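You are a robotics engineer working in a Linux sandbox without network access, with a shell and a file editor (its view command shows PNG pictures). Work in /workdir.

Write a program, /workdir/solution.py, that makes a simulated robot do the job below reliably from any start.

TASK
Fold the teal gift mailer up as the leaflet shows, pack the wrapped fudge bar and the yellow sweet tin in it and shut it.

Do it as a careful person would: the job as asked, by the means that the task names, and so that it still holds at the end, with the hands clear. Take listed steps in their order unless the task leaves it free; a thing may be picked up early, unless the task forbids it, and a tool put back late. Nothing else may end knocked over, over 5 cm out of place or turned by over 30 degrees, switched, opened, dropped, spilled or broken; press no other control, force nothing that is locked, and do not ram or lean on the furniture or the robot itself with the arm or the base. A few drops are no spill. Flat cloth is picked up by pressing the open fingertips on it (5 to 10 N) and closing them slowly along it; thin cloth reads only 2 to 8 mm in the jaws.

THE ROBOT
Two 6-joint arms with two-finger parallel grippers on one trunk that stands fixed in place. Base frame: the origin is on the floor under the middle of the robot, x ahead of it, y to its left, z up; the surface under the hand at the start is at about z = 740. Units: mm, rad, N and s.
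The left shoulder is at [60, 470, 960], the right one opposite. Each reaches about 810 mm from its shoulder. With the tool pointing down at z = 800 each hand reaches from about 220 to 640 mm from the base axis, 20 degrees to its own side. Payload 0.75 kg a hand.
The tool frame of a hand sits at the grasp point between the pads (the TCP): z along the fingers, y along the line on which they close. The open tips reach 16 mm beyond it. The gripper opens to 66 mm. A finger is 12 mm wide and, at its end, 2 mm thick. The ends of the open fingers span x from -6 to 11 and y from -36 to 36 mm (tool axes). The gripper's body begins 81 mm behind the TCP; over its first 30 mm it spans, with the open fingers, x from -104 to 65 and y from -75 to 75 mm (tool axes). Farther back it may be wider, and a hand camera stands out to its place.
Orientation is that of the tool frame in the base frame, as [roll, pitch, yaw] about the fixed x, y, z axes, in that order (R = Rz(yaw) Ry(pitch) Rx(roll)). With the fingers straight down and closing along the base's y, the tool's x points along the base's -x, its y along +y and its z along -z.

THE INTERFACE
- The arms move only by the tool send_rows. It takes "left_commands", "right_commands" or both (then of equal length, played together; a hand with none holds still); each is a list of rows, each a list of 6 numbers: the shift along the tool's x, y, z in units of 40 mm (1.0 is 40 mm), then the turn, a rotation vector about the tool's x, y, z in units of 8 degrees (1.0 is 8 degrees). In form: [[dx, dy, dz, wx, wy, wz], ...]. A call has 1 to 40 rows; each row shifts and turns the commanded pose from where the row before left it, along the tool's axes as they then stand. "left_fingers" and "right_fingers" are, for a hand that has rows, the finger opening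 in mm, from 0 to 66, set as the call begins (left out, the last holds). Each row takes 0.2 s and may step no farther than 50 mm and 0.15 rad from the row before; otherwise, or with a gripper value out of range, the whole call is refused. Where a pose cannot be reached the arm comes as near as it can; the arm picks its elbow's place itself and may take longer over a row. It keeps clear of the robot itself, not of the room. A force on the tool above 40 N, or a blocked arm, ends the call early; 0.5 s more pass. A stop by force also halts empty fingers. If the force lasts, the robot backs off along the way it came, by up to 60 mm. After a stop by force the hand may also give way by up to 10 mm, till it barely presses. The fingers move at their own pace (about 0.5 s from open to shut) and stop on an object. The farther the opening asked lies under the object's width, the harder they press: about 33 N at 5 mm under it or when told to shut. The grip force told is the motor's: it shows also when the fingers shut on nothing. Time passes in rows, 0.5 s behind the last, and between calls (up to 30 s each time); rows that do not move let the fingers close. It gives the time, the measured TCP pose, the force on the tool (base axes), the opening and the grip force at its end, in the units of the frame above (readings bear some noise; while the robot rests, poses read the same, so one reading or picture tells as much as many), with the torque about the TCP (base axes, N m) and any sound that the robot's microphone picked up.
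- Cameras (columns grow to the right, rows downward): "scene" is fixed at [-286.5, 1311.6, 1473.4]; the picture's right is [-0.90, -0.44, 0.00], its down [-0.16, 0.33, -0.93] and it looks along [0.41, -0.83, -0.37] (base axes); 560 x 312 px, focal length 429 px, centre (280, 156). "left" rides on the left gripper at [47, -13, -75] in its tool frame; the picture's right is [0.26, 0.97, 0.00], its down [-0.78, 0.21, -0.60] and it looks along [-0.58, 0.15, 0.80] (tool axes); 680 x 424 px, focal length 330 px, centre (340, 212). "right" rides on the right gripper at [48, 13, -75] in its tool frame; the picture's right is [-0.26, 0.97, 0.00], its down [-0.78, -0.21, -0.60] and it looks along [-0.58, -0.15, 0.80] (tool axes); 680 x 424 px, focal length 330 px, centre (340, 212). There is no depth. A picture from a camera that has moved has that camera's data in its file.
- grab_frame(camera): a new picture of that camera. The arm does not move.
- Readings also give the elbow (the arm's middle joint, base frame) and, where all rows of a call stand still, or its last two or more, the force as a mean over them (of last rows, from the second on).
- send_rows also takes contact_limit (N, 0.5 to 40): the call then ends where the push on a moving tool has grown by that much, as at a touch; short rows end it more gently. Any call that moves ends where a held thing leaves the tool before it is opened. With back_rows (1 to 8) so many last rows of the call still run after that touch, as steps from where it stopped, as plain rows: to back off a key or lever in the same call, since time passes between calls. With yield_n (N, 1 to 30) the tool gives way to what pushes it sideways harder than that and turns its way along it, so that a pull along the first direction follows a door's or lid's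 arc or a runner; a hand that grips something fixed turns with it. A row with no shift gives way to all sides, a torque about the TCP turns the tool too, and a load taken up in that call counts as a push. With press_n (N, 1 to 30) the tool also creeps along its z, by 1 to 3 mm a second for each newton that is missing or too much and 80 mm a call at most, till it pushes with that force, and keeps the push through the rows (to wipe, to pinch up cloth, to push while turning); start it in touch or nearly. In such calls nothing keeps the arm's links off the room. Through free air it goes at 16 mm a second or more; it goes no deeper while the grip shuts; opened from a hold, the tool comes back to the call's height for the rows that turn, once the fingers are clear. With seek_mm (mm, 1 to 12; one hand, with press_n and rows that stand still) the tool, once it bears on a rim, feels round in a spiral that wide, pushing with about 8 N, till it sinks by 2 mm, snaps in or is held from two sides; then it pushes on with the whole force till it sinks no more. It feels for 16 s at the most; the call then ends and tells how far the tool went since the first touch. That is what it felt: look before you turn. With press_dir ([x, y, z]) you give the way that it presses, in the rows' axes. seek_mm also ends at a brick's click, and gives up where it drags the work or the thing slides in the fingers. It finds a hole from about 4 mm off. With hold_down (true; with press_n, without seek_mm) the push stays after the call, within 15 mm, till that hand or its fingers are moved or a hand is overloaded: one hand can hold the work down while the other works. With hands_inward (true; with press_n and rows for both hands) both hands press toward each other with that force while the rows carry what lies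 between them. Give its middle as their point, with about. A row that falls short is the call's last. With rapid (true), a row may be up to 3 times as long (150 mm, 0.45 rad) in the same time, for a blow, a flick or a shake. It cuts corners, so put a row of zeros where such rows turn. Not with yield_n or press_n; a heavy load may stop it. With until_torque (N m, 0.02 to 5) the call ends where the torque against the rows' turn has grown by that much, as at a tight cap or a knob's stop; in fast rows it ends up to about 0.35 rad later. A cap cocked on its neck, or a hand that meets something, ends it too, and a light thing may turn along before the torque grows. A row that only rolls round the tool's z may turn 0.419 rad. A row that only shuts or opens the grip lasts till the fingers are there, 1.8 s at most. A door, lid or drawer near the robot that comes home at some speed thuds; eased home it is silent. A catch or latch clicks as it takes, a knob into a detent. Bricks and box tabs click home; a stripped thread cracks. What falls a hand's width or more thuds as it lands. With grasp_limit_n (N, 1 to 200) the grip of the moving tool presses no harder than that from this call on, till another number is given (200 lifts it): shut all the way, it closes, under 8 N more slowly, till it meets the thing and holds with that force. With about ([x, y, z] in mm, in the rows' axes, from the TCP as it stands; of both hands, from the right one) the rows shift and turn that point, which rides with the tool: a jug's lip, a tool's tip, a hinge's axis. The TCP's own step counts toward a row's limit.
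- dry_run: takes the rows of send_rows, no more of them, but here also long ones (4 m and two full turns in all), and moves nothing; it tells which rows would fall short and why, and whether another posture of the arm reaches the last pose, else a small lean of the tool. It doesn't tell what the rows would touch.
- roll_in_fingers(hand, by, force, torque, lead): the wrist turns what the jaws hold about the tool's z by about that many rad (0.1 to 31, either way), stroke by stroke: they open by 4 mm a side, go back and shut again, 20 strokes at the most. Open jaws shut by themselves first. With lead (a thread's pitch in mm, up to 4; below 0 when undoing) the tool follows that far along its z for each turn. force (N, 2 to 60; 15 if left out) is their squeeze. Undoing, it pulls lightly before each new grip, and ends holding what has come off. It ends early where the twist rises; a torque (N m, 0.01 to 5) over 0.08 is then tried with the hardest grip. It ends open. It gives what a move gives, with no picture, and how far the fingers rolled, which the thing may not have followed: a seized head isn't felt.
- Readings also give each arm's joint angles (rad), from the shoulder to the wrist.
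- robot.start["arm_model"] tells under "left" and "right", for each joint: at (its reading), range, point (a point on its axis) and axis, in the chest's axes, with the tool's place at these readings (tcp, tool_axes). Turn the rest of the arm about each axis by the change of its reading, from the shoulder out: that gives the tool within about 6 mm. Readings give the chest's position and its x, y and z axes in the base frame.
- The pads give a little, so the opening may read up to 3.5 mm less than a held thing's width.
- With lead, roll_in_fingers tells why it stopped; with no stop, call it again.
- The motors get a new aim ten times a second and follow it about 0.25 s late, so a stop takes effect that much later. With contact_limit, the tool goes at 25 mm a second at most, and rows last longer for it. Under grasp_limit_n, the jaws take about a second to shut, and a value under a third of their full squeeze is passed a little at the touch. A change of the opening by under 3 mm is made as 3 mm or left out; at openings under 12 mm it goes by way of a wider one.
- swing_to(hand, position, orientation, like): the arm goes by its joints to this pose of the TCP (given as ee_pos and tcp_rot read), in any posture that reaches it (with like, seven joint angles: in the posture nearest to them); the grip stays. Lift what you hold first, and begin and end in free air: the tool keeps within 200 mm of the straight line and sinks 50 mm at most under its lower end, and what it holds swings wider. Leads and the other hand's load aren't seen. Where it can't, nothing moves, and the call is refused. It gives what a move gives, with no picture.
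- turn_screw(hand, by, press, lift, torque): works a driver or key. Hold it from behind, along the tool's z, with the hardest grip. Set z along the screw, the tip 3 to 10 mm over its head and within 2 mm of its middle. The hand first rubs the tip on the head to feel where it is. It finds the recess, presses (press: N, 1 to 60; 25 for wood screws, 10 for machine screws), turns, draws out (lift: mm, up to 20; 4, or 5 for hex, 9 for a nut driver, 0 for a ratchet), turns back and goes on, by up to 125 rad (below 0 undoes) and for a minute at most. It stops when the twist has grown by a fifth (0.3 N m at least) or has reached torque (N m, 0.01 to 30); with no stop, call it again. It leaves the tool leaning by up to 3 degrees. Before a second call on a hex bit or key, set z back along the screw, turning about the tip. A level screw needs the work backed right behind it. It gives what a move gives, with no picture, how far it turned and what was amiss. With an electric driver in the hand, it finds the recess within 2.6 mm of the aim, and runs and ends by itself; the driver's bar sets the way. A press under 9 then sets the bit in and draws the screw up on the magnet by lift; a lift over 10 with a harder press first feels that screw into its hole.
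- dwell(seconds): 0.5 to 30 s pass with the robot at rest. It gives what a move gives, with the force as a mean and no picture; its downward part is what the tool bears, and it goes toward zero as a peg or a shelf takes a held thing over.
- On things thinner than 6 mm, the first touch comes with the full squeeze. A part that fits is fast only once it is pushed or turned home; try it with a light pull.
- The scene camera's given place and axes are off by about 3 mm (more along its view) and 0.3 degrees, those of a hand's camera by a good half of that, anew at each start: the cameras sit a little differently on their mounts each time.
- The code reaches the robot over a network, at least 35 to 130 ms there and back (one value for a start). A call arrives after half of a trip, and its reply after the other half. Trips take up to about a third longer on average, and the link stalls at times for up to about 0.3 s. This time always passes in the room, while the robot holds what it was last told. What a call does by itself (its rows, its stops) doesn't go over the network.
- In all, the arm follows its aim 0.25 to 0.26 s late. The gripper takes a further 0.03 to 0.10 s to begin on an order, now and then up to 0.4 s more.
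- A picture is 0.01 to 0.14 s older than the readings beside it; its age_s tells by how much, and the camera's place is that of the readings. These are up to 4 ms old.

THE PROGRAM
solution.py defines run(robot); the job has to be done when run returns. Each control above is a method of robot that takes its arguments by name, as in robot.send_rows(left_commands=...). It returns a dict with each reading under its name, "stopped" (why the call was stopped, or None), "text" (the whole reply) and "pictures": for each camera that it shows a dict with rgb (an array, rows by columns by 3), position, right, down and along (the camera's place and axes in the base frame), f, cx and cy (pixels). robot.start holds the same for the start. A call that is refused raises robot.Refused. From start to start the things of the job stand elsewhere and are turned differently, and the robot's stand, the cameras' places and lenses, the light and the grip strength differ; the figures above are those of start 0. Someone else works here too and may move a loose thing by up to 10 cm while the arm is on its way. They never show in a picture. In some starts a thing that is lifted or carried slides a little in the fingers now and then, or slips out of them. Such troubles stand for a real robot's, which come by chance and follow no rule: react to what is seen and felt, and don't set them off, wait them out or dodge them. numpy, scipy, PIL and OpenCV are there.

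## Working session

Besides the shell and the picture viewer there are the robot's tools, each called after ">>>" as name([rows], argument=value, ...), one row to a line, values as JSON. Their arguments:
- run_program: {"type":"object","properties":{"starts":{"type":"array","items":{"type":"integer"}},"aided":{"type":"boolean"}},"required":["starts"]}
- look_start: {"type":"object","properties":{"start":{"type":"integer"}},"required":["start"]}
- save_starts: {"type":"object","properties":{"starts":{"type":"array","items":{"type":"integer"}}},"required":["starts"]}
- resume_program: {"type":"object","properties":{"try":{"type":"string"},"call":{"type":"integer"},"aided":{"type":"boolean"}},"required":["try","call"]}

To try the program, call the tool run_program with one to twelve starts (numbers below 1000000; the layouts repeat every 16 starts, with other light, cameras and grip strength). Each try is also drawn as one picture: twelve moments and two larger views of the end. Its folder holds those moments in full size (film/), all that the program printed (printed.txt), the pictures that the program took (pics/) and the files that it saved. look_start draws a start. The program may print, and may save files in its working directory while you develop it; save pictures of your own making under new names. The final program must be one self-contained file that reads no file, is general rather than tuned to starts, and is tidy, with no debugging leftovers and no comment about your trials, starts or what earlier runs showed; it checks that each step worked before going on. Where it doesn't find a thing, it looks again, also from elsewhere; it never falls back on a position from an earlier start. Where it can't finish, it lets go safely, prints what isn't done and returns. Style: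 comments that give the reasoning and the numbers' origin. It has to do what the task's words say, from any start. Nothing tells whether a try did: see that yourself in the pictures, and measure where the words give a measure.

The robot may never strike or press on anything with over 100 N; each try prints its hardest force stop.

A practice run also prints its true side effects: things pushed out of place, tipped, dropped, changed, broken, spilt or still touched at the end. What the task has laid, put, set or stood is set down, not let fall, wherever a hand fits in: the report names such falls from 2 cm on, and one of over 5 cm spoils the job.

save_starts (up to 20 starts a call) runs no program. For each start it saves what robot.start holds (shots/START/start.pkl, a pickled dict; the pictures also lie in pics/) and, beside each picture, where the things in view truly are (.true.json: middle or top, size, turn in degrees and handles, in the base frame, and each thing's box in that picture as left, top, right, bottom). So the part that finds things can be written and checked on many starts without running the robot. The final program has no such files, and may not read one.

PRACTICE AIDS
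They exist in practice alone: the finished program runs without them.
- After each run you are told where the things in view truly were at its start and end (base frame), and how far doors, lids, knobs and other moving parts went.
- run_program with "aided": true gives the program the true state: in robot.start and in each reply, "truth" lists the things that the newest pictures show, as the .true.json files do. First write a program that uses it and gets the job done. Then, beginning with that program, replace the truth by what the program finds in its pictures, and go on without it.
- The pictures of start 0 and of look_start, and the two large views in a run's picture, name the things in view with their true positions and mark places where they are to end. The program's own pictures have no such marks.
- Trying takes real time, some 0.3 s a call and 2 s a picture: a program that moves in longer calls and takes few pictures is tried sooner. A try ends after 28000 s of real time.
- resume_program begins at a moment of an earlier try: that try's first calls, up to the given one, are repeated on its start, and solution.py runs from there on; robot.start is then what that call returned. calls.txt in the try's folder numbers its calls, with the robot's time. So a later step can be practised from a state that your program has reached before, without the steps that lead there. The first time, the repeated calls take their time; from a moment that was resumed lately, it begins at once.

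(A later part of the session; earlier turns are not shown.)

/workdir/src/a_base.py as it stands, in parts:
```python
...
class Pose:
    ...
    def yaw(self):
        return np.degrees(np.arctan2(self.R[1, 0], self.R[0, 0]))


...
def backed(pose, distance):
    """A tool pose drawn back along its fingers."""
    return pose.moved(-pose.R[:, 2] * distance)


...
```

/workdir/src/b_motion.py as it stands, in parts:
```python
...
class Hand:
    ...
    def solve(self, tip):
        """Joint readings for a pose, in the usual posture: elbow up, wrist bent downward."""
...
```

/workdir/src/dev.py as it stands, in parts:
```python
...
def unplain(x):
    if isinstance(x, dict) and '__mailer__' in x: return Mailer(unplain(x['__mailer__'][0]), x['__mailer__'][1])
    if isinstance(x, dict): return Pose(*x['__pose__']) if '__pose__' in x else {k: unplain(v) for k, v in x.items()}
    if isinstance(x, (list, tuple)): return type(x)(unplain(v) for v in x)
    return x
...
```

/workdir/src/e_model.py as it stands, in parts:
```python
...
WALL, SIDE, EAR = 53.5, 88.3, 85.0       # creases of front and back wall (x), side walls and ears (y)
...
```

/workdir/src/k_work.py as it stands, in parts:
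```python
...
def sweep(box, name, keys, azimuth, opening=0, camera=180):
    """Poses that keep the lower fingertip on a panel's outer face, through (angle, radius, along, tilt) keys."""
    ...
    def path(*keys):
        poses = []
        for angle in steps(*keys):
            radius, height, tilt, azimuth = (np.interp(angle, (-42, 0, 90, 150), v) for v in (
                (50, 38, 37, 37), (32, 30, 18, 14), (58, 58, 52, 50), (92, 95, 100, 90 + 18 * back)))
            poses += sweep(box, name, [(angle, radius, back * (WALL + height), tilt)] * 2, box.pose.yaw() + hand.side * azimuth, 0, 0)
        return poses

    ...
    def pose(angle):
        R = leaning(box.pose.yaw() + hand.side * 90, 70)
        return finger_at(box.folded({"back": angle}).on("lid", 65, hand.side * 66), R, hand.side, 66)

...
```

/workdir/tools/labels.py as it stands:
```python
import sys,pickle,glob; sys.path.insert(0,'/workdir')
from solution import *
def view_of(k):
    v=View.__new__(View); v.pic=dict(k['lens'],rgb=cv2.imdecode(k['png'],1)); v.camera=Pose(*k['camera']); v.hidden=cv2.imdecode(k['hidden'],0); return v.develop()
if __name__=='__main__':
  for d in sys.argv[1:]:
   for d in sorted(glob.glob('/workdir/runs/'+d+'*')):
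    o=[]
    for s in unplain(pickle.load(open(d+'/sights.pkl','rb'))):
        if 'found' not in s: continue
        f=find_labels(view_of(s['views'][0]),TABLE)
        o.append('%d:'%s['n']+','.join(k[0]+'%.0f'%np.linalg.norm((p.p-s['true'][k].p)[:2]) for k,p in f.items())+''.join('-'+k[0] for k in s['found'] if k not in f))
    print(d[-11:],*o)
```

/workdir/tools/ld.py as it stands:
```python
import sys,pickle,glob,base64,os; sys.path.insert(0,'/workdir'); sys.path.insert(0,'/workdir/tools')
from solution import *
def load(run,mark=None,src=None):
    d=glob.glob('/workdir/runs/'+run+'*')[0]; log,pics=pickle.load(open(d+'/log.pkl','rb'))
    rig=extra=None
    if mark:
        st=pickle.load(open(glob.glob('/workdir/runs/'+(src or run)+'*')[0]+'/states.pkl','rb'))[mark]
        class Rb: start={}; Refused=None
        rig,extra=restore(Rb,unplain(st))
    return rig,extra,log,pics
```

>>> run_program(starts=[0,3,8,13,15], aided=true)

```text
start 0: the program ran to its end; ended at 841 s after 387 calls; force stops 1, the hardest at 40 N; side effects: giftbox front is still touched; picture: runs/057_start0/film.png
truly, at the start (base frame, mm): teal gift mailer middle [428.0, -168.0, 741.0], turned -125.0 degrees; wrapped fudge bar middle [351.0, 206.0, 749.0], turned 28.0 degrees; teal gift mailer inside top [431.0, -170.0, 743.0], turned -125.0 degrees; yellow sweet tin middle [446.0, 108.0, 749.0], turned 41.0 degrees; teal gift mailer right outer wall middle [359.0, -265.0, 741.0], turned to -0.0 degrees (shut 90.0, open 0.0); teal gift mailer right front ear middle [298.0, -209.0, 741.0], turned to -0.0 degrees (shut 90.0, open 0.0); teal gift mailer front wall middle [359.0, -120.0, 741.0], turned to 0.0 degrees (shut 90.0, open 0.0); teal gift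 mailer right wall top middle [339.0, -293.0, 741.0], turned to 0.0 degrees (shut 90.0, open 0.0); teal gift mailer right back ear middle [432.0, -304.0, 741.0], turned to 0.0 degrees (shut 90.0, open 0.0); teal gift mailer right inner wall middle [320.0, -320.0, 741.0], turned to 0.0 degrees (shut 90.0, open 0.0); teal gift mailer back wall middle [496.0, -217.0, 741.0], turned to -0.0 degrees (shut 90.0, open 0.0); teal gift mailer left front ear middle [423.0, -32.0, 741.0], turned to -0.0 degrees (shut 90.0, open 0.0); teal gift mailer left outer wall middle [497.0, -71.0, 741.0], turned to -0.0 degrees (shut 90.0, open 0.0); teal gift mailer right lid wing middle [506.0, -346.0, 741.0], turned to 0.0 degrees (shut 90.0, open 0.0); teal gift mailer lid middle [564.0, -264.0, 741.0], turned to -0.0 degrees (shut 90.0, open 0.0); teal gift mailer left back ear middle [558.0, -127.0, 741.0], turned to 0.0 degrees (shut 90.0, open 0.0)
truly, at the end (base frame, mm): teal gift mailer middle [390.0, 0.0, 742.0], turned -91.0 degrees; wrapped fudge bar middle [298.0, 329.0, 749.0], turned 0.0 degrees; teal gift mailer inside top [394.0, 0.0, 743.0], turned -91.0 degrees; yellow sweet tin middle [300.0, 259.0, 749.0], turned 0.0 degrees; teal gift mailer left front ear middle [360.0, 89.0, 772.0], turned to 80.7 degrees (shut 90.0, open 0.0); teal gift mailer front wall middle [335.0, 1.0, 772.0], turned to 87.4 degrees (shut 90.0, open 0.0); teal gift mailer left outer wall middle [393.0, 119.0, 743.0], turned to 0.5 degrees (shut 90.0, open 0.0); teal gift mailer left back ear middle [428.0, 88.0, 775.0], turned to 79.2 degrees (shut 90.0, open 0.0); teal gift mailer left wall top middle [393.0, 153.0, 743.0], turned to 0.2 degrees (shut 90.0, open 0.0); teal gift mailer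 back wall middle [449.0, -2.0, 772.0], turned to 79.9 degrees (shut 90.0, open 0.0); teal gift mailer right front ear middle [357.0, -87.0, 772.0], turned to 84.4 degrees (shut 90.0, open 0.0); teal gift mailer left inner wall middle [394.0, 186.0, 744.0], turned to 0.1 degrees (shut 90.0, open 0.0); teal gift mailer left lid wing middle [466.0, 97.0, 854.0], turned to 0.1 degrees (shut 90.0, open 0.0); teal gift mailer lid middle [464.0, -2.0, 853.0], turned to -0.1 degrees (shut 90.0, open 0.0); teal gift mailer right inner wall middle [388.0, -100.0, 807.0], turned to 71.9 degrees (shut 90.0, open 0.0); teal gift mailer right back ear middle [424.0, -88.0, 774.0], turned to 86.0 degrees (shut 90.0, open 0.0)
truly, parts that move: teal gift mailer right outer wall turns from 90 (shut) to 0 (open) degrees: -0 at the start, -0.1 to 90.5 on the way, 51.7 at the end; teal gift mailer right front ear turns from 90 (shut) to 0 (open) degrees: -0 at the start, -31.4 to 157.5 on the way, 84.4 at the end; teal gift mailer front wall turns from 90 (shut) to 0 (open) degrees: 0 at the start, 0 to 147.9 on the way, 87.4 at the end; teal gift mailer right wall top turns from 90 (shut) to 0 (open) degrees: 0 at the start, 0 to 67.7 on the way, 34.2 at the end; teal gift mailer right back ear turns from 90 (shut) to 0 (open) degrees: 0 at the start, -21.6 to 160.4 on the way, 86 at the end; teal gift mailer right inner wall turns from 90 (shut) to 0 (open) degrees: 0 at the start, 0 to 123.7 on the way, 71.9 at the end; teal gift mailer back wall turns from 90 (shut) to 0 (open) degrees: -0 at the start, -0 to 144.3 on the way, 79.9 at the end; teal gift mailer left front ear turns from 90 (shut) to 0 (open) degrees: -0 at the start, -31.4 to 159.7 on the way, 80.7 at the end
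FAILED locking the right wall did not work [('experiment', 1984), ('job', 1832), ('<lambda>', 1815), ('fold_side', 1770), ('until', 1725)]

start 3: the program ran to its end; ended at 558 s after 259 calls; force stops 0; side effects: giftbox front is still touched; picture: runs/057_start3/film.png
truly, at the start (base frame, mm): teal gift mailer middle [379.0, -180.0, 741.0], turned -81.0 degrees; wrapped fudge bar middle [359.0, 131.0, 749.0], turned -33.0 degrees; teal gift mailer inside top [382.0, -179.0, 743.0], turned -81.0 degrees; yellow sweet tin middle [540.0, 78.0, 749.0], turned 23.0 degrees; teal gift mailer left inner wall middle [349.0, 4.0, 741.0], turned to 0.0 degrees (shut 90.0, open 0.0); teal gift mailer left wall top middle [354.0, -29.0, 741.0], turned to 0.0 degrees (shut 90.0, open 0.0); teal gift mailer front wall middle [296.0, -193.0, 741.0], turned to 0.0 degrees (shut 90.0, open 0.0); teal gift mailer back wall middle [462.0, -167.0, 741.0], turned to -0.0 degrees (shut 90.0, open 0.0); teal gift mailer left outer wall middle [360.0, -63.0, 741.0], turned to -0.0 degrees (shut 90.0, open 0.0); teal gift mailer left back ear middle [443.0, -60.0, 741.0], turned to 0.0 degrees (shut 90.0, open 0.0); teal gift mailer right outer wall middle [397.0, -298.0, 741.0], turned to -0.0 degrees (shut 90.0, open 0.0); teal gift mailer right front ear middle [314.0, -300.0, 741.0], turned to -0.0 degrees (shut 90.0, open 0.0); teal gift mailer right back ear middle [477.0, -274.0, 741.0], turned to 0.0 degrees (shut 90.0, open 0.0); teal gift mailer left front ear middle [280.0, -86.0, 741.0], turned to -0.0 degrees (shut 90.0, open 0.0); teal gift mailer right wall top middle [403.0, -331.0, 741.0], turned to 0.0 degrees (shut 90.0, open 0.0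); teal gift mailer left lid wing middle [527.0, -56.0, 741.0], turned to 0.0 degrees (shut 90.0, open 0.0)
truly, at the end (base frame, mm): teal gift mailer middle [407.0, 95.0, 745.0], turned -89.0 degrees; wrapped fudge bar middle [291.0, 327.0, 749.0], turned 1.0 degrees; teal gift mailer inside top [411.0, 95.0, 746.0], turned -89.0 degrees; yellow sweet tin middle [294.0, 264.0, 749.0], turned 0.0 degrees; teal gift mailer left front ear middle [374.0, 184.0, 778.0], turned to 77.3 degrees (shut 90.0, open 0.0); teal gift mailer front wall middle [352.0, 94.0, 778.0], turned to 84.3 degrees (shut 90.0, open 0.0); teal gift mailer left outer wall middle [405.0, 214.0, 745.0], turned to 0.3 degrees (shut 90.0, open 0.0); teal gift mailer left back ear middle [444.0, 183.0, 776.0], turned to 82.0 degrees (shut 90.0, open 0.0); teal gift mailer left wall top middle [404.0, 248.0, 746.0], turned to 0.2 degrees (shut 90.0, open 0.0); teal gift mailer back wall middle [468.0, 96.0, 771.0], turned to 77.8 degrees (shut 90.0, open 0.0); teal gift mailer right front ear middle [377.0, 6.0, 778.0], turned to 82.9 degrees (shut 90.0, open 0.0); teal gift mailer left inner wall middle [404.0, 281.0, 746.0], turned to -0.0 degrees (shut 90.0, open 0.0); teal gift mailer right lid wing middle [491.0, -3.0, 851.0], turned to 0.1 degrees (shut 90.0, open 0.0); teal gift mailer left lid wing middle [488.0, 195.0, 851.0], turned to 0.1 degrees (shut 90.0, open 0.0); teal gift mailer lid middle [490.0, 96.0, 851.0], turned to 1.3 degrees (shut 90.0, open 0.0); teal gift mailer right back ear middle [447.0, 7.0, 776.0], turned to 82.4 degrees (shut 90.0, open 0.0)
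truly, parts that move: teal gift mailer left inner wall turns from 90 (shut) to 0 (open) degrees: 0 at the start, 0 to 0 on the way, -0 at the end; teal gift mailer left wall top turns from 90 (shut) to 0 (open) degrees: 0 at the start, 0 to 0.3 on the way, 0.2 at the end; teal gift mailer front wall turns from 90 (shut) to 0 (open) degrees: 0 at the start, 0 to 148.5 on the way, 84.3 at the end; teal gift mailer back wall turns from 90 (shut) to 0 (open) degrees: -0 at the start, -0 to 142.3 on the way, 77.8 at the end; teal gift mailer left outer wall turns from 90 (shut) to 0 (open) degrees: -0 at the start, -0 to 0.5 on the way, 0.3 at the end; teal gift mailer left back ear turns from 90 (shut) to 0 (open) degrees: 0 at the start, -16.3 to 162.2 on the way, 82 at the end; teal gift mailer right outer wall turns from 90 (shut) to 0 (open) degrees: -0 at the start, -0 to 0.6 on the way, 0.2 at the end; teal gift mailer right front ear turns from 90 (shut) to 0 (open) degrees: -0 at the start, -33.8 to 162.6 on the way, 82.9 at the end
FAILED standing the back wall did not work [('run', 1948), ('experiment', 1984), ('job', 1832), ('<lambda>', 1814), ('until', 1725)]

start 8: the program ran to its end; ended at 857 s after 393 calls; force stops 1, the hardest at 40 N; side effects: giftbox front is still touched; picture: runs/057_start8/film.png
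truly, at the start (base frame, mm): teal gift mailer middle [327.0, -101.0, 741.0], turned -84.0 degrees; wrapped fudge bar middle [305.0, 221.0, 749.0], turned -18.0 degrees; teal gift mailer inside top [331.0, -100.0, 743.0], turned -84.0 degrees; yellow sweet tin middle [497.0, 180.0, 749.0], turned -5.0 degrees; teal gift mailer left inner wall middle [309.0, 84.0, 741.0], turned to 0.0 degrees (shut 90.0, open 0.0); teal gift mailer left wall top middle [312.0, 51.0, 741.0], turned to 0.0 degrees (shut 90.0, open 0.0); teal gift mailer left outer wall middle [315.0, 18.0, 741.0], turned to -0.0 degrees (shut 90.0, open 0.0); teal gift mailer left back ear middle [399.0, 16.0, 741.0], turned to 0.0 degrees (shut 90.0, open 0.0); teal gift mailer right outer wall middle [339.0, -219.0, 741.0], turned to -0.0 degrees (shut 90.0, open 0.0); teal gift mailer right front ear middle [256.0, -217.0, 741.0], turned to -0.0 degrees (shut 90.0, open 0.0); teal gift mailer front wall middle [244.0, -109.0, 741.0], turned to 0.0 degrees (shut 90.0, open 0.0); teal gift mailer right wall top middle [343.0, -253.0, 741.0], turned to 0.0 degrees (shut 90.0, open 0.0); teal gift mailer right back ear middle [420.0, -200.0, 741.0], turned to 0.0 degrees (shut 90.0, open 0.0); teal gift mailer back wall middle [411.0, -92.0, 741.0], turned to -0.0 degrees (shut 90.0, open 0.0); teal gift mailer left lid wing middle [483.0, 15.0, 741.0], turned to 0.0 degrees (shut 90.0, open 0.0); teal gift mailer right inner wall middle [346.0, -286.0, 741.0], turned to 0.0 degrees (shut 90.0, open 0.0)
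truly, at the end (base frame, mm): teal gift mailer middle [393.0, 1.0, 742.0], turned -90.0 degrees; wrapped fudge bar middle [297.0, 325.0, 749.0], turned 3.0 degrees; teal gift mailer inside top [397.0, 1.0, 743.0], turned -90.0 degrees; yellow sweet tin middle [296.0, 258.0, 749.0], turned -5.0 degrees; teal gift mailer left front ear middle [362.0, 89.0, 772.0], turned to 82.9 degrees (shut 90.0, open 0.0); teal gift mailer front wall middle [338.0, 1.0, 772.0], turned to 87.4 degrees (shut 90.0, open 0.0); teal gift mailer left outer wall middle [393.0, 120.0, 742.0], turned to 0.5 degrees (shut 90.0, open 0.0); teal gift mailer left back ear middle [429.0, 90.0, 774.0], turned to 80.1 degrees (shut 90.0, open 0.0); teal gift mailer left wall top middle [393.0, 154.0, 742.0], turned to 0.1 degrees (shut 90.0, open 0.0); teal gift mailer back wall middle [452.0, 1.0, 772.0], turned to 80.3 degrees (shut 90.0, open 0.0); teal gift mailer right front ear middle [361.0, -86.0, 772.0], turned to 84.3 degrees (shut 90.0, open 0.0); teal gift mailer left inner wall middle [394.0, 187.0, 743.0], turned to 0.0 degrees (shut 90.0, open 0.0); teal gift mailer lid middle [466.0, 1.0, 853.0], turned to -0.6 degrees (shut 90.0, open 0.0); teal gift mailer left lid wing middle [466.0, 100.0, 853.0], turned to 0.1 degrees (shut 90.0, open 0.0); teal gift mailer right inner wall middle [392.0, -98.0, 807.0], turned to 71.8 degrees (shut 90.0, open 0.0); teal gift mailer right back ear middle [428.0, -86.0, 774.0], turned to 85.4 degrees (shut 90.0, open 0.0)
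truly, parts that move: teal gift mailer left inner wall turns from 90 (shut) to 0 (open) degrees: 0 at the start, -0.1 to 0.1 on the way, 0 at the end; teal gift mailer left wall top turns from 90 (shut) to 0 (open) degrees: 0 at the start, 0 to 0.2 on the way, 0.1 at the end; teal gift mailer left outer wall turns from 90 (shut) to 0 (open) degrees: -0 at the start, -0 to 4.5 on the way, 0.5 at the end; teal gift mailer left back ear turns from 90 (shut) to 0 (open) degrees: 0 at the start, -23.5 to 158.9 on the way, 80.1 at the end; teal gift mailer right outer wall turns from 90 (shut) to 0 (open) degrees: -0 at the start, -0 to 90.5 on the way, 51.4 at the end; teal gift mailer right front ear turns from 90 (shut) to 0 (open) degrees: -0 at the start, -25.1 to 147.5 on the way, 84.3 at the end; teal gift mailer front wall turns from 90 (shut) to 0 (open) degrees: 0 at the start, 0 to 145.6 on the way, 87.4 at the end; teal gift mailer right wall top turns from 90 (shut) to 0 (open) degrees: 0 at the start, 0 to 67.5 on the way, 34.4 at the end
FAILED locking the right wall did not work [('experiment', 1984), ('job', 1832), ('<lambda>', 1815), ('fold_side', 1770), ('until', 1725)]

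start 13: the program ran to its end; ended at 115 s after 55 calls; force stops 0; side effects: none; picture: runs/057_start13/film.png
truly, at the start (base frame, mm): teal gift mailer middle [327.0, -157.0, 741.0], turned -77.0 degrees; wrapped fudge bar middle [303.0, 149.0, 749.0], turned 3.0 degrees; teal gift mailer inside top [331.0, -156.0, 743.0], turned -77.0 degrees; yellow sweet tin middle [497.0, 104.0, 749.0], turned 19.0 degrees; teal gift mailer left inner wall middle [285.0, 24.0, 741.0], turned to 0.0 degrees (shut 90.0, open 0.0); teal gift mailer left wall top middle [293.0, -8.0, 741.0], turned to 0.0 degrees (shut 90.0, open 0.0); teal gift mailer left back ear middle [383.0, -33.0, 741.0], turned to 0.0 degrees (shut 90.0, open 0.0); teal gift mailer left outer wall middle [300.0, -41.0, 741.0], turned to -0.0 degrees (shut 90.0, open 0.0); teal gift mailer right outer wall middle [354.0, -273.0, 741.0], turned to -0.0 degrees (shut 90.0, open 0.0); teal gift mailer right wall top middle [361.0, -306.0, 741.0], turned to 0.0 degrees (shut 90.0, open 0.0); teal gift mailer right back ear middle [432.0, -244.0, 741.0], turned to 0.0 degrees (shut 90.0, open 0.0); teal gift mailer right inner wall middle [369.0, -338.0, 741.0], turned to 0.0 degrees (shut 90.0, open 0.0); teal gift mailer left lid wing middle [467.0, -23.0, 741.0], turned to 0.0 degrees (shut 90.0, open 0.0); teal gift mailer right front ear middle [271.0, -281.0, 741.0], turned to -0.0 degrees (shut 90.0, open 0.0); teal gift mailer back wall middle [409.0, -138.0, 741.0], turned to -0.0 degrees (shut 90.0, open 0.0); teal gift mailer left front ear middle [222.0, -70.0, 741.0], turned to -0.0 degrees (shut 90.0, open 0.0)
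truly, at the end (base frame, mm): teal gift mailer middle [327.0, -157.0, 741.0], turned -77.0 degrees; wrapped fudge bar middle [303.0, 149.0, 749.0], turned 3.0 degrees; teal gift mailer inside top [331.0, -156.0, 743.0], turned -77.0 degrees; yellow sweet tin middle [497.0, 104.0, 749.0], turned 19.0 degrees; teal gift mailer left inner wall middle [285.0, 24.0, 741.0], turned to 0.0 degrees (shut 90.0, open 0.0); teal gift mailer left wall top middle [293.0, -8.0, 741.0], turned to 0.0 degrees (shut 90.0, open 0.0); teal gift mailer left outer wall middle [300.0, -41.0, 741.0], turned to -0.0 degrees (shut 90.0, open 0.0); teal gift mailer left back ear middle [383.0, -33.0, 741.0], turned to 0.0 degrees (shut 90.0, open 0.0); teal gift mailer left front ear middle [222.0, -70.0, 741.0], turned to -0.0 degrees (shut 90.0, open 0.0); teal gift mailer left lid wing middle [467.0, -23.0, 741.0], turned to 0.0 degrees (shut 90.0, open 0.0); teal gift mailer right inner wall middle [369.0, -338.0, 741.0], turned to 0.0 degrees (shut 90.0, open 0.0); teal gift mailer right wall top middle [361.0, -306.0, 741.0], turned to 0.0 degrees (shut 90.0, open 0.0); teal gift mailer right front ear middle [271.0, -281.0, 741.0], turned to -0.0 degrees (shut 90.0, open 0.0); teal gift mailer right outer wall middle [354.0, -273.0, 741.0], turned to -0.0 degrees (shut 90.0, open 0.0); teal gift mailer back wall middle [409.0, -138.0, 741.0], turned to -0.0 degrees (shut 90.0, open 0.0); teal gift mailer front wall middle [245.0, -176.0, 741.0], turned to 0.0 degrees (shut 90.0, open 0.0)
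truly, parts that move: teal gift mailer left inner wall turns from 90 (shut) to 0 (open) degrees: 0 at the start, 0 to 0 on the way, 0 at the end; teal gift mailer left wall top turns from 90 (shut) to 0 (open) degrees: 0 at the start, 0 to 0 on the way, 0 at the end; teal gift mailer left back ear turns from 90 (shut) to 0 (open) degrees: 0 at the start, 0 to 0 on the way, 0 at the end; teal gift mailer left outer wall turns from 90 (shut) to 0 (open) degrees: -0 at the start, -0 to -0 on the way, -0 at the end; teal gift mailer right outer wall turns from 90 (shut) to 0 (open) degrees: -0 at the start, -0 to -0 on the way, -0 at the end; teal gift mailer right wall top turns from 90 (shut) to 0 (open) degrees: 0 at the start, 0 to 0 on the way, 0 at the end; teal gift mailer right back ear turns from 90 (shut) to 0 (open) degrees: 0 at the start, 0 to 0 on the way, 0 at the end; teal gift mailer right inner wall turns from 90 (shut) to 0 (open) degrees: 0 at the start, 0 to 0 on the way, 0 at the end
FAILED the fudge could not be put aside [('experiment', 1984), ('job', 1832), ('<lambda>', 1803), ('clear_table', 1248), ('put_aside', 1238)]

start 15: the program ran to its end; ended at 477 s after 236 calls; force stops 1, the hardest at 40 N; side effects: giftbox front is still touched; picture: runs/057_start15/film.png
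truly, at the start (base frame, mm): teal gift mailer middle [388.0, -135.0, 741.0], turned -111.0 degrees; wrapped fudge bar middle [275.0, 212.0, 749.0], turned -3.0 degrees; teal gift mailer inside top [391.0, -137.0, 743.0], turned -111.0 degrees; yellow sweet tin middle [561.0, 72.0, 749.0], turned -17.0 degrees; teal gift mailer right outer wall middle [344.0, -246.0, 741.0], turned to -0.0 degrees (shut 90.0, open 0.0); teal gift mailer right back ear middle [425.0, -266.0, 741.0], turned to 0.0 degrees (shut 90.0, open 0.0); teal gift mailer right wall top middle [332.0, -278.0, 741.0], turned to 0.0 degrees (shut 90.0, open 0.0); teal gift mailer left front ear middle [350.0, -4.0, 741.0], turned to -0.0 degrees (shut 90.0, open 0.0); teal gift mailer back wall middle [466.0, -166.0, 741.0], turned to -0.0 degrees (shut 90.0, open 0.0); teal gift mailer right inner wall middle [320.0, -309.0, 741.0], turned to 0.0 degrees (shut 90.0, open 0.0); teal gift mailer left inner wall middle [455.0, 38.0, 741.0], turned to 0.0 degrees (shut 90.0, open 0.0); teal gift mailer left wall top middle [443.0, 7.0, 741.0], turned to 0.0 degrees (shut 90.0, open 0.0); teal gift mailer right lid wing middle [507.0, -289.0, 741.0], turned to 0.0 degrees (shut 90.0, open 0.0); teal gift mailer front wall middle [310.0, -105.0, 741.0], turned to 0.0 degrees (shut 90.0, open 0.0); teal gift mailer left outer wall middle [431.0, -25.0, 741.0], turned to -0.0 degrees (shut 90.0, open 0.0); teal gift mailer lid middle [543.0, -196.0, 741.0], turned to -0.0 degrees (shut 90.0, open 0.0)
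truly, at the end (base frame, mm): teal gift mailer middle [414.0, 89.0, 743.0], turned -90.0 degrees; wrapped fudge bar middle [297.0, 322.0, 749.0], turned 0.0 degrees; teal gift mailer inside top [418.0, 89.0, 744.0], turned -90.0 degrees; yellow sweet tin middle [293.0, 255.0, 749.0], turned -1.0 degrees; teal gift mailer left front ear middle [384.0, 178.0, 773.0], turned to 82.1 degrees (shut 90.0, open 0.0); teal gift mailer front wall middle [359.0, 90.0, 774.0], turned to 86.9 degrees (shut 90.0, open 0.0); teal gift mailer left outer wall middle [415.0, 208.0, 742.0], turned to 0.6 degrees (shut 90.0, open 0.0); teal gift mailer left back ear middle [456.0, 177.0, 777.0], turned to 82.0 degrees (shut 90.0, open 0.0); teal gift mailer left wall top middle [415.0, 242.0, 743.0], turned to 0.4 degrees (shut 90.0, open 0.0); teal gift mailer back wall middle [478.0, 89.0, 771.0], turned to 70.8 degrees (shut 90.0, open 0.0); teal gift mailer left inner wall middle [416.0, 275.0, 743.0], turned to 0.1 degrees (shut 90.0, open 0.0); teal gift mailer right front ear middle [354.0, -18.0, 774.0], turned to -11.2 degrees (shut 90.0, open 0.0); teal gift mailer lid middle [506.0, 89.0, 848.0], turned to 0.3 degrees (shut 90.0, open 0.0); teal gift mailer left lid wing middle [507.0, 189.0, 848.0], turned to 0.2 degrees (shut 90.0, open 0.0); teal gift mailer right outer wall middle [413.0, -30.0, 744.0], turned to 0.4 degrees (shut 90.0, open 0.0); teal gift mailer right back ear middle [481.0, -19.0, 769.0], turned to -10.5 degrees (shut 90.0, open 0.0)
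truly, parts that move: teal gift mailer right outer wall turns from 90 (shut) to 0 (open) degrees: -0 at the start, -0 to 0.7 on the way, 0.4 at the end; teal gift mailer right back ear turns from 90 (shut) to 0 (open) degrees: 0 at the start, -26.4 to 0.2 on the way, -10.5 at the end; teal gift mailer right wall top turns from 90 (shut) to 0 (open) degrees: 0 at the start, 0 to 0.4 on the way, 0.2 at the end; teal gift mailer left front ear turns from 90 (shut) to 0 (open) degrees: -0 at the start, -27.9 to 161.1 on the way, 82.1 at the end; teal gift mailer back wall turns from 90 (shut) to 0 (open) degrees: -0 at the start, -0 to 146 on the way, 70.8 at the end; teal gift mailer right inner wall turns from 90 (shut) to 0 (open) degrees: 0 at the start, 0 to 0.6 on the way, 0.3 at the end; teal gift mailer left inner wall turns from 90 (shut) to 0 (open) degrees: 0 at the start, 0 to 0.1 on the way, 0.1 at the end; teal gift mailer left wall top turns from 90 (shut) to 0 (open) degrees: 0 at the start, -0.1 to 0.7 on the way, 0.4 at the end
FAILED the right hand cannot reach [322. -60. 790.] [('until', 1721), ('<lambda>', 1780), ('fold_ear', 1469), ('travel', 887), ('route', 830)]
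```

```bash
cd /workdir; for s in 0 3 8 13 15; do echo "=== $s"; grep -a "seen\|STOP\|FAIL\|heard" runs/057_start$s/log.txt | cut -c1-150 | tail -n +4; done
```

```text
=== 0
95 seen 1 0.000 x 419(-1) y -42(+0) yaw 64(-0)
106 seen 1 0.000 x 416(-1) y -44(+1) yaw 72(-0)
119 seen 1 0.000 x 416(-3) y -49(+0) yaw 73(+0) TF 14(-1)
140 seen 1 0.000 x 419(+0) y -49(-0) yaw 73(-0) BW 53(+1) LID 0(-1)
151 seen 1 0.000 x 421(-0) y -44(-1) yaw 73(-0) FW 12(+1)
165 seen 1 0.000 x 424(+0) y -43(-1) yaw 72(-0) BW 79(-1) LID 2(+1) lBE -0(+8) rBE 0(+8)
186 seen 1 0.000 x 425(+0) y -40(+0) yaw 74(+0) FW 84(+1) lFE 0(+13) rFE 0(+13)
188 seen 1 0.000 x 424(-0) y -40(+0) yaw 73(-0)
197 seen 1 0.000 x 410(+1) y -24(+0) yaw 1(+1)
209 seen 1 0.000 x 411(+1) y -24(+1) yaw -1(-0) lFE 80(-1)?
211 seen 2 0.000 x 411(+0) y -23(+1) yaw -1(-0) lFE 84(+3)?
223 seen 1 0.000 x 412(+2) y -24(+0) yaw -0(+1) lBE 82(+3)
229 seen 1 0.000 x 411(+1) y -24(-0) yaw -1(+0)
236 seen 1 0.000 x 414(+2) y 92(-1) yaw -0(-0)
247 seen 1 0.000 x 413(-0) y 96(-2) yaw 0(-0) rFE 78(-2)?
249 seen 2 0.000 x 413(+0) y 96(-2) yaw 0(-0) rFE 83(+3)?
260 seen 1 0.000 x 417(+3) y 96(-1) yaw 0(-0) rBE 84(+2)
265 seen 1 0.000 x 413(-1) y 94(-1) yaw -0(-1) BW 77(-2) LID 1(+0)
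278 seen 1 0.000 x 412(+1) y 92(-1) yaw 0(-0) rO 45(+1) rT 9? rI 9?
280 seen 2 0.000 x 413(+1) y 92(-0) yaw 0(-0) rO 44(-0) rT 14? rI 6?
284 seen 1 0.000 x 392(+0) y 0(-0) yaw -0(-0)
   STOP 290 stopped in row 1 (right hand): the held thing left the tool; the commanded pose is now the measured one
318 seen 1 0.000 x 388(+1) y -1(-0) yaw -2(+0) FW 88(+1) BW 80(-0) rO 51 rT 85? rI 95(+23)?
320 seen 2 0.000 x 388(+1) y -2(-1) yaw -2(+0) FW 88(+1) BW 80(+0) rO 52 rT 42? rI 65(-7)?
350 seen 1 0.000 x 389(+1) y -0(-0) yaw -1(+0) FW 88(+1) BW 80(+0) rO 51 rT 85? rI 95(+23)? rBE 81(-4)
352 seen 2 0.000 x 389(+1) y -1(-1) yaw -1(+0) FW 88(+1) BW 80(+0) rO 50 rT 47? rI 63(-9)? rBE 81(-4)
   STOP 356 stopped in row 12 (right hand): the force on the tool passed its limit at 40 N (the readings are from after the stop); the commanded pose 
385 seen 1 0.000 x 388(+1) y -2(-0) yaw -2(+0) FW 88(+1) BW 80(+0) rO 51 rT 85? rI 95(+23)?
387 seen 2 0.000 x 388(+1) y -3(-1) yaw -2(-0) FW 88(+1) BW 80(+0) rO 53 rT 38? rI 69(-3)?
FAILED locking the right wall did not work [('experiment', 1984), ('job', 1832), ('<lambda>', 1815), ('fold_side', 1770), ('until', 1725)]
=== 3
94 seen 1 0.000 x 415(-1) y -50(-1) yaw 74(-0)
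104 seen 1 0.000 x 411(-3) y -57(+1) yaw 74(-0) TF 12(+0)
123 seen 1 0.000 x 413(-1) y -57(+0) yaw 74(+0) BW 50(+1) LID -0(-1)
134 seen 1 0.000 x 417(-1) y -53(-1) yaw 75(+0) FW 12(+0)
147 seen 1 0.000 x 417(-0) y -52(-0) yaw 75(-0) BW 78(-0) LID 2(+1)
168 seen 1 0.000 x 420(-1) y -48(-1) yaw 77(+0) FW 85(+1) lFE 0(+14) rFE 0(+14)
170 seen 1 0.000 x 420(-0) y -47(-1) yaw 77(+0)
179 seen 1 0.000 x 408(+0) y -22(+0) yaw 1(+0)
191 seen 1 0.000 x 409(+1) y -22(+0) yaw 0(+0) lFE 80(+3)?
193 seen 2 0.000 x 408(+0) y -23(-0) yaw -0(+0) lFE 80(+3)?
204 seen 1 0.000 x 409(+1) y -22(+0) yaw -0(+0) lBE 84(+2)
210 seen 1 0.000 x 408(+1) y -22(+0) yaw -0(+0)
219 seen 1 0.000 x 417(+1) y 89(-1) yaw 0(-0)
231 seen 1 0.001 x 417(-1) y 90(-3) yaw 1(-0) rFE 80(-3)?
233 seen 2 0.000 x 417(-2) y 90(-3) yaw 1(-0) rFE 82(-1)?
242 seen 1 0.001 x 422(+3) y 92(-2) yaw 1(-0) rBE 80(-2)?
244 seen 2 0.000 x 420(+0) y 92(-2) yaw 1(-0) rBE 84(+2)
249 seen 1 0.000 x 416(-2) y 90(-2) yaw 0(-0) BW 74(-3) LID 1(-0)
254 seen 1 0.000 x 415(-2) y 88(-3) yaw 0(-1) BW 74(-3) LID 1(-0)
259 seen 1 0.000 x 415(-2) y 88(-3) yaw 0(-1) BW 74(-3) LID 1(-0)
FAILED standing the back wall did not work [('run', 1948), ('experiment', 1984), ('job', 1832), ('<lambda>', 1814), ('until', 1725)]
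=== 8
109 seen 1 0.000 x 411(-1) y -49(+1) yaw 73(-0)
122 seen 1 0.000 x 410(-1) y -58(+0) yaw 73(+0) TF 12(+0)
144 seen 1 0.000 x 411(-1) y -57(+0) yaw 73(-0) BW 52(+1) LID 0(-1)
   STOP 153 stopped in row 2 (right hand): the force on the tool passed its limit at 40 N (the readings are from after the stop); the commanded pose i
157 seen 1 0.000 x 413(-1) y -53(+0) yaw 73(-0) FW 12(+1)
170 seen 1 0.000 x 413(-1) y -55(-0) yaw 73(-0) BW 79(-1) LID 2(+1) lBE -0(+8) rBE 0(+8)
192 seen 1 0.000 x 414(-1) y -53(-2) yaw 75(+0) FW 83(+3) lFE 0(+9) rFE 0(+9)
194 seen 1 0.000 x 415(-0) y -49(+1) yaw 75(+0)
203 seen 1 0.000 x 403(+1) y -22(+1) yaw 1(+1) FW 81(-7)
215 seen 1 0.000 x 403(-1) y -22(+1) yaw -1(-0) lFE 84(+1)?
217 seen 2 0.000 x 403(-1) y -22(+1) yaw -0(-0) lFE 84(+0)?
227 seen 1 0.000 x 405(+1) y -22(+1) yaw 0(+0) lBE 83(+2)
233 seen 1 0.000 x 404(+1) y -24(-2) yaw -0(+0) FW 88(+7)
241 seen 1 0.000 x 412(+1) y 91(-1) yaw -0(-0) FW 81(-6)
253 seen 1 0.000 x 413(-1) y 93(-1) yaw 0(-0) rFE 75(-0)?
255 seen 2 0.000 x 413(-1) y 94(-1) yaw 0(-0) rFE 80(+5)?
265 seen 1 0.000 x 417(+2) y 94(+0) yaw -0(-1) rBE 83(+2)
270 seen 1 0.000 x 412(-2) y 93(-0) yaw -0(-0) BW 78(-2) LID 2(+0)
285 seen 1 0.000 x 411(-1) y 94(+0) yaw -0(-0) rO 44(+1) rT 7? rI 8? rFE 75(-7)
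287 seen 2 0.000 x 411(+0) y 94(+0) yaw -0(-0) rO 43(-0) rT 12? rI 6? rFE 75(-7)
291 seen 1 0.000 x 390(-0) y -1(+0) yaw -0(-0)
   STOP 297 stopped in row 1 (right hand): the held thing left the tool; the commanded pose is now the measured one
324 seen 1 0.006 x 388(-1) y -14(-13) yaw -1(-0) FW 89(+1) BW 81(+1) rO 82 rT 86? rI 95?
326 seen 2 0.000 x 389(-1) y -0(+0) yaw -1(-0) FW 88(+1) BW 81(+0) rO 51 rT 46? rI 61(-11)?
358 seen 1 0.009 x 389(-1) y -11(-10) yaw -1(-0) FW 89(+2) BW 80(-0) rO 90? rT 85? rI 95?
360 seen 2 0.000 x 389(-0) y -0(+0) yaw -1(-0) FW 89(+1) BW 80(-1) rO 50 rT 47? rI 61(-11)?
391 seen 1 0.000 x 390(+0) y -0(+0) yaw -1(-0) FW 88(+0) BW 81(+1) rO 51 rT 85? rI 95(+23)?
393 seen 2 0.000 x 390(+0) y -1(-0) yaw -1(-0) FW 88(+1) BW 81(+1) rO 52 rT 39? rI 71(-1)?
FAILED locking the right wall did not work [('experiment', 1984), ('job', 1832), ('<lambda>', 1815), ('fold_side', 1770), ('until', 1725)]
=== 13
=== 15
96 seen 1 0.000 x 418(-0) y -45(+1) yaw 63(-0)
106 seen 1 0.000 x 416(-1) y -49(+1) yaw 73(-0)
118 seen 1 0.000 x 416(-0) y -56(+0) yaw 73(+0) TF 13(-0)
139 seen 1 0.000 x 418(+1) y -55(+0) yaw 73(-0) BW 51(+1) LID 0(-1)
   STOP 148 stopped in row 2 (right hand): the force on the tool passed its limit at 40 N (the readings are from after the stop); the commanded pose i
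152 seen 1 0.000 x 418(+0) y -53(-0) yaw 73(-0) FW 10(+0)
165 seen 1 0.001 x 423(+1) y -50(+0) yaw 70(-0) BW 80(-1) LID 2(+2) lBE -0(+11) rBE 0(+11)
188 seen 1 0.000 x 427(+2) y -44(+1) yaw 73(+0) FW 84(-0) lFE 0(+11) rFE 0(+11)
190 seen 1 0.000 x 426(+1) y -45(+1) yaw 73(+0)
199 seen 1 0.000 x 406(+1) y -22(+0) yaw 1(+0)
210 seen 1 0.000 x 406(-0) y -24(-0) yaw -1(+0) lFE 80(-2)?
212 seen 2 0.000 x 405(-1) y -24(-0) yaw -1(-0) lFE 84(+2)?
223 seen 1 0.000 x 407(+1) y -23(-0) yaw -0(+0) lBE 84(+2)
229 seen 1 0.000 x 407(+1) y -24(-1) yaw -0(+0)
236 seen 1 0.000 x 415(+2) y 90(-0) yaw 0(+0)
FAILED the right hand cannot reach [322. -60. 790.] [('until', 1721), ('<lambda>', 1780), ('fold_ear', 1469), ('travel', 887), ('route', 830)]
```

```bash
cd /workdir && awk '/standing the back/{p=1} p' runs/057_start0/log.txt | grep -a -v "seen\|mark" | head -42 | cut -c1-150; echo; grep -a -n "stood" runs/04*/log.txt | tail -3;  grep -a -l "pinched" runs/0[34]*/log.txt
```

```text
== standing the back wall
262 stood r[ 13 -69 128] e[ 7 -3  1] | BW 93 LID 3 | 415,96,0 tilt 1
263 off r[  68 -147  148] e[ 3 -1  0] | BW 80 LID 1 | 415,96,0 tilt 2
== raising the right wall
269 lifted l[-57  37  41] e[ 0 -2  4] r[   0 -216   33] e[0 0 0] | BW 78 lO 4 | 416,92,0 tilt 5
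270 under l[-57  37  41] e[ 0 -2  4] r[   1 -173   39] e[1 1 1] |  | 415,92,0 tilt 5
271 5 r[   1 -173   39] e[1 1 1] | FW 88 lO 1 rO 7 rT 3 rI 3 | 414,94,1
272 30 r[   0 -164   77] e[ 0 -2 -4] | rO 23 rT 6 rI 5 | 414,94,1 tilt 1
273 60 r[   2 -128  117] e[ 2 -2 -4] | rO 54 rFE 85 | 414,94,1
274 90 r[  2 -76 136] e[ 2 -3  0] | rO 85 rFE 89 rBE 88 | 414,94,1
275 up r[  7 -33 125] e[ 7 -5 -1] | rO 90 rT 40 rI 12 rFE 90 rBE 92 | 414,94,1
276 side r[   1 -187  143] e[ 1 -1  1] | BW 76 rO 44 rT 17 rI 1 rFE 83 | 414,94,1
282 carried l[-54  39  33] e[0 2 1] | rO 42 rBE 81 | 395,3,0
== locking the right wall
288 (42, 46, 15, 50) r[  2 -67  42] e[ 4 -1  2] | FW 87 rO 90 rT 66 rI 50 rFE 90 rBE 98 | 395,2,0
289 (50, 30, 0, 40) r[  2 -71  33] e[ 4 -1  3] | rO 88 rT 62 rI 77 rBE 89 | 395,2,0
   STOP 290 stopped in row 1 (right hand): the held thing left the tool; the commanded pose is now the measured one
291 (61, 32, 0, 29) r[ -1 -77  33] e[ 1 -2  1] | rT 57 rI 96 | 394,1,-1
292 (71, 36, 0, 19) r[ -4 -81  36] e[-2  0  0] | FW 90 rO 89 rT 53 rI 108 | 393,1,-1 tilt 4
294 pinched 8.5 r[ -6 -86  37] e[-4 -1 -1] | rO 90 rT 54 rI 124 rBE 90 | 392,1,-1 tilt 5
295 tilted r[ -5 -88  36] e[ 9 10 16] | BW 79 rT 58 rI 121 | 392,1,-1 tilt 4
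298 pinched 8.0 r[ -5 -86  37] e[-3 -1 -1] | rT 57 rI 122 | 392,1,-1 tilt 2
299 tilted r[ -5 -89  35] e[ 8 11 15] | BW 80 rT 61 rI 118 | 392,0,-1 tilt 2
302 pinched 7.8 r[ -5 -87  38] e[-3 -2  0] | FW 88 rT 58 rI 121 | 392,0,-1
303 tilted r[ -5 -89  36] e[ 8 11 15] | rT 65 rI 115 | 391,0,-1
306 pinched 8.3 r[ -4 -87  39] e[-2 -2  1] | rT 60 rI 120 | 391,0,-1
307 tilted r[ -4 -88  38] e[ 8 10 16] | rT 68 rI 112 | 391,0,-1
309 open r[ -4 -88  85] e[-2 -3  0] | rO 52 rT 37 rI 72 rFE 84 rBE 82 | 391,0,-1
315 pressed r[ -1 -80  68] e[13 16 29] | rT 33 rI 85 rBE 84 | 391,0,-1
316 off r[ -1 -79 106] e[ 0  1 -1] | rT 34 rI 72 rBE 81 | 391,0,-1
== locking the right wall
324 (42, 46, 15, 50) r[  0 -51  72] e[ 2 16 32] | BW 92 rO 77 rT 60 rI 53 rFE 88 rBE 150 | 391,1,-1
325 (50, 30, 0, 40) r[  0 -50  65] e[ 2 20 35] | LID 0 rO 80 | 391,1,-1
326 (61, 32, 0, 29) r[  1 -54  65] e[ 3 22 33] | rO 81 rT 55 rI 57 | 391,1,-1
327 (71, 36, 0, 19) r[  1 -61  65] e[ 3 20 29] | BW 87 rO 79 rT 52 rI 60 rBE 138 | 391,1,-1
329 pinched 0.0 r[  2 -69  64] e[ 4 16 26] | BW 89 rT 50 rI 62 | 391,1,-1
330 tilted r[  2 -66  63] e[ 8  9 24] | BW 92 rO 82 rBE 145 rW -2 | 391,1,-1
333 pinched 0.0 r[  4 -71  63] e[ 6 14 25] | BW 86 rO 79 rT 40 rI 76 rBE 112 | 391,1,-1
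334 tilted r[  4 -64  61] e[ 8 13 22] | BW 91 rO 85 rBE 128 | 391,1,-1
337 pinched 0.0 r[  6 -74  63] e[ 8 11 25] | BW 87 rO 76 rI 78 rBE 101 | 391,1,-1
338 tilted r[  6 -67  61] e[ 8 13 21] | BW 90 rO 83 rI 80 rBE 114 | 391,1,-1
341 pinched 0.0 r[  8 -74  63] e[10 11 25] | BW 87 rO 77 rI 77 rBE 104 | 391,1,-1
grep: runs/04*/log.txt: No such file or directory
grep: runs/0[34]*/log.txt: No such file or directory
```

```bash
cd /workdir && grep -a -l "click" runs/0[2-4]*/printed.txt | tr '\n' ' '; ls exp; for r in $(grep -a -l "click" runs/0[2-4]*/printed.txt | tail -3); do echo "-- $r"; grep -a -B14 -A2 "click" $r | cut -c1-140 | head -48; done
```

```text
runs/040_start13/printed.txt runs/041_start13/printed.txt runs/042_start13/printed.txt runs/046_start13/printed.txt all.py
e1.py
e10.py
e11.py
e12.py
e13.py
e14.py
e15.py
e16.py
e17.py
e18.py
e19.py
e2.py
e20.py
e21.py
e22.py
e23.py
e24.py
e3.py
e4.py
e5.py
e6.py
e7.py
e8.py
e9.py
lib.py
pop.py
site.py
-- runs/041_start13/printed.txt
214 (42, 46, 15, 50) l[ 3 68 57] e[5 2 2] | FW 86 BW 79 LID 1 lO 90 lT 53 lI 34 rFE -6 rBE -9 | 394,-29,-2
215 (50, 30, 0, 40) l[ 3 67 43] e[5 1 4] | lT 72 lI 41 | 394,-29,-2
   STOP 216 stopped in row 8 (left hand): the held thing left the tool; the commanded pose is now the measured one
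216 (61, 32, 0, 29) l[ 4 69 35] e[0 0 0] | BW 81 lT 78 lI 57 | 395,-30,-2
217 (71, 36, 0, 19) l[ 4 77 35] e[6 1 3] | lO 88 lI 71 | 395,-30,-2
218 (80, 38, 0, 10) l[ 3 82 36] e[5 2 0] | FW 88 lI 88 | 395,-29,-2 tilt 1
220 pinched l[ 2 87 38] e[4 2 0] r[-56 -39  26] e[ 7 10 17] | lO 90 lT 70 lI 110 | 394,-27,-1 tilt 1
8.3
    221 heard: click, click
221 tilted l[ 1 89 37] e[ 7 -9 16] | BW 82 lT 80 lI 101 | 394,-27,-1 tilt 1
223 open l[ 3 87 87] e[5 2 2] | BW 88 TF 15 lT 76 lI 103 rO 2 | 394,-26,-2 tilt 2
-- runs/042_start13/printed.txt
235 60 r[   1 -127  119] e[ 1 -1 -3] | rO 54 rFE 85 | 402,87,0
236 90 r[  3 -75 136] e[ 3 -1  0] | BW 81 rO 84 rFE 89 rBE 88 | 402,87,0
237 up r[  6 -31 127] e[ 6 -3  1] | rO 90 rT 39 rI 12 rFE 90 rBE 90 | 402,87,0
238 side r[   3 -187  143] e[ 3 -1  1] | rT 17 rI 1 rFE 83 | 402,87,0
mark side 238
239 carried l[-52  38  33] e[0 0 1] | rO 41 rFE 82 rBE 81 | 389,-5,0 tilt 1
243 (42, 46, 15, 50) r[  2 -68  57] e[ 4 -1  2] | BW 80 rO 90 rT 54 rI 33 rFE 90 rBE 90 | 388,-4,0
244 (50, 30, 0, 40) r[  2 -66  43] e[4 0 4] | rT 73 rI 41 rBE 94 | 388,-4,0
245 (61, 32, 0, 29) r[  1 -69  34] e[3 1 4] | BW 81 rT 79 rI 57 | 388,-4,0
   STOP 246 stopped in row 1 (right hand): the held thing left the tool; the commanded pose is now the measured one
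247 (71, 36, 0, 19) r[  1 -76  34] e[ 3 -1  2] | rO 88 rI 73 rBE 89 | 388,-4,0
248 (80, 38, 0, 10) r[  0 -81  35] e[ 2  0 -1] | rT 76 rI 87 | 388,-4,-1
250 pinched l[-55  39  32] e[  8 -10  19] r[  0 -85  37] e[ 2  0 -1] | FW 86 rO 90 rT 68 rI 112 | 388,-5,-1
8.3
    251 heard: click, click
251 tilted r[ -1 -87  36] e[ 6 10 14] | BW 82 rT 80 rI 100 | 387,-5,-1
253 open r[ -3 -83  86] e[-1  2  1] | BW 88 rT 77 rI 102 | 387,-6,-1 tilt 1
-- runs/046_start13/printed.txt
292 pinched 16.6 l[ 1 82 38] e[ 3 -3  0] | FW 89 BW 88 lO 89 lT 92 lI 71 lFE 89 lBE 89 rO 90 rT 79 rI 100 | 393,-35,-2 tilt 1
293 lifted 12.2 l[ 2 83 41] e[ 0  1 -3] | lT 57 lI 117 | 393,-36,-2 tilt 1
294 level 8.5 l[ 4 84 40] e[3 2 1] | lT 78 lI 103 | 394,-36,-3
    295 heard: click, click
295 tilted l[ 4 86 37] e[12 -9 20] | lO 90 lT 82 lI 98 rT 81 rI 98 | 394,-37,-3
297 open l[ 1 84 89] e[ 3 -1  4] |  | 394,-37,-3
```

```bash
cd /workdir && cat > /tmp/t.py <<'E'
import sys; sys.path.insert(0,'/workdir/tools')
from ld import *
from labels import view_of
np.set_printoptions(precision=2)
rig,extra,log,pics=load('057_start15','10'); h=rig.right; box=rig.box; print(h.zero)
for back,wall in ((-1,'front'),(1,'back')):
  for angle in (-42,0,90,150):
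    radius, height, tilt, azimuth = (np.interp(angle, (-42, 0, 90, 150), v) for v in ((50, 38, 37, 37), (32, 30, 18, 14), (58, 58, 52, 50), (92, 95, 100, 90 + 18 * back)))
    p=sweep(box,(wall+' ear',-1),[(angle, radius, back * (WALL + height), tilt)] * 2, box.pose.yaw() - azimuth, 0, 0)[0]
    if angle<-40: print('  ',*h.solve(backed(p,35)))
    print(wall,angle,*h.solve(p))
S=[s for s in unplain(pickle.load(open('/workdir/runs/057_start13/sights.pkl','rb'))) if 'found' in s]
v=view_of(S[2]['views'][0]); print(S[2]['n'],S[2]['found'])
soft=v.soft+6; w=(soft[...,0]-soft[...,2])/soft.sum(-1)
im=np.hstack([v.pic['rgb'][...,::-1]//(1+v.hidden[...,None]),cv2.applyColorMap(np.clip(w*800,0,255).astype('u1'),cv2.COLORMAP_JET)]); cv2.imwrite('/tmp/a.png',im)
E
python3 /tmp/t.py; grep -a spot runs/057_start13/log.txt | head -5
```

```text
[ 0.   -0.01  0.01 -0.   -0.03 -0.06]
   [ 0.73  0.59  2.12  2.05  0.79 -2.99] 241.38876104337572
front -42 [ 0.79  0.68  2.02  2.1   0.76 -2.99] 242.23047746578428
front 0 [ 0.74  0.7   1.95  2.07  0.74 -2.99] 231.80770997459234
front 90 [ 0.79  0.78  1.72  1.89  0.52 -2.99] 169.96502465658872
front 150 [ 0.75  0.95  1.32  1.19  0.87 -2.99] 96.0912113382439
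   [ 0.47  0.92  1.38  1.42  0.87 -2.99] 124.56351083019591
back -42 [ 0.52  1.01  1.28  1.43  0.84 -2.99] 116.8410401981297
back 0 [ 0.56  0.9   1.49  1.6   0.77 -2.99] 145.2812435985015
back 90 [ 0.72  0.82  1.58  1.64  0.54 -2.99] 125.2469887260063
back 150 [ 0.8   0.88  1.44  1.59  0.37 -2.99] 81.54755477723558
39 {'tin': <solution.Pose object at 0x7f8f7080fe30>}
35 spot tin [500. 111.] 20 [-0.7  0.5] 1
35 spot fudge [305. 154.] 5 [-1.2  0.4] 2
37 spot fudge [305. 154.] 3 [-1.4  0.3] -1
39 spot tin [500. 111.] 21 [-1.1  0.6] 1
41 spot tin [500. 111.] 20 [-0.9  0.7] 1
```

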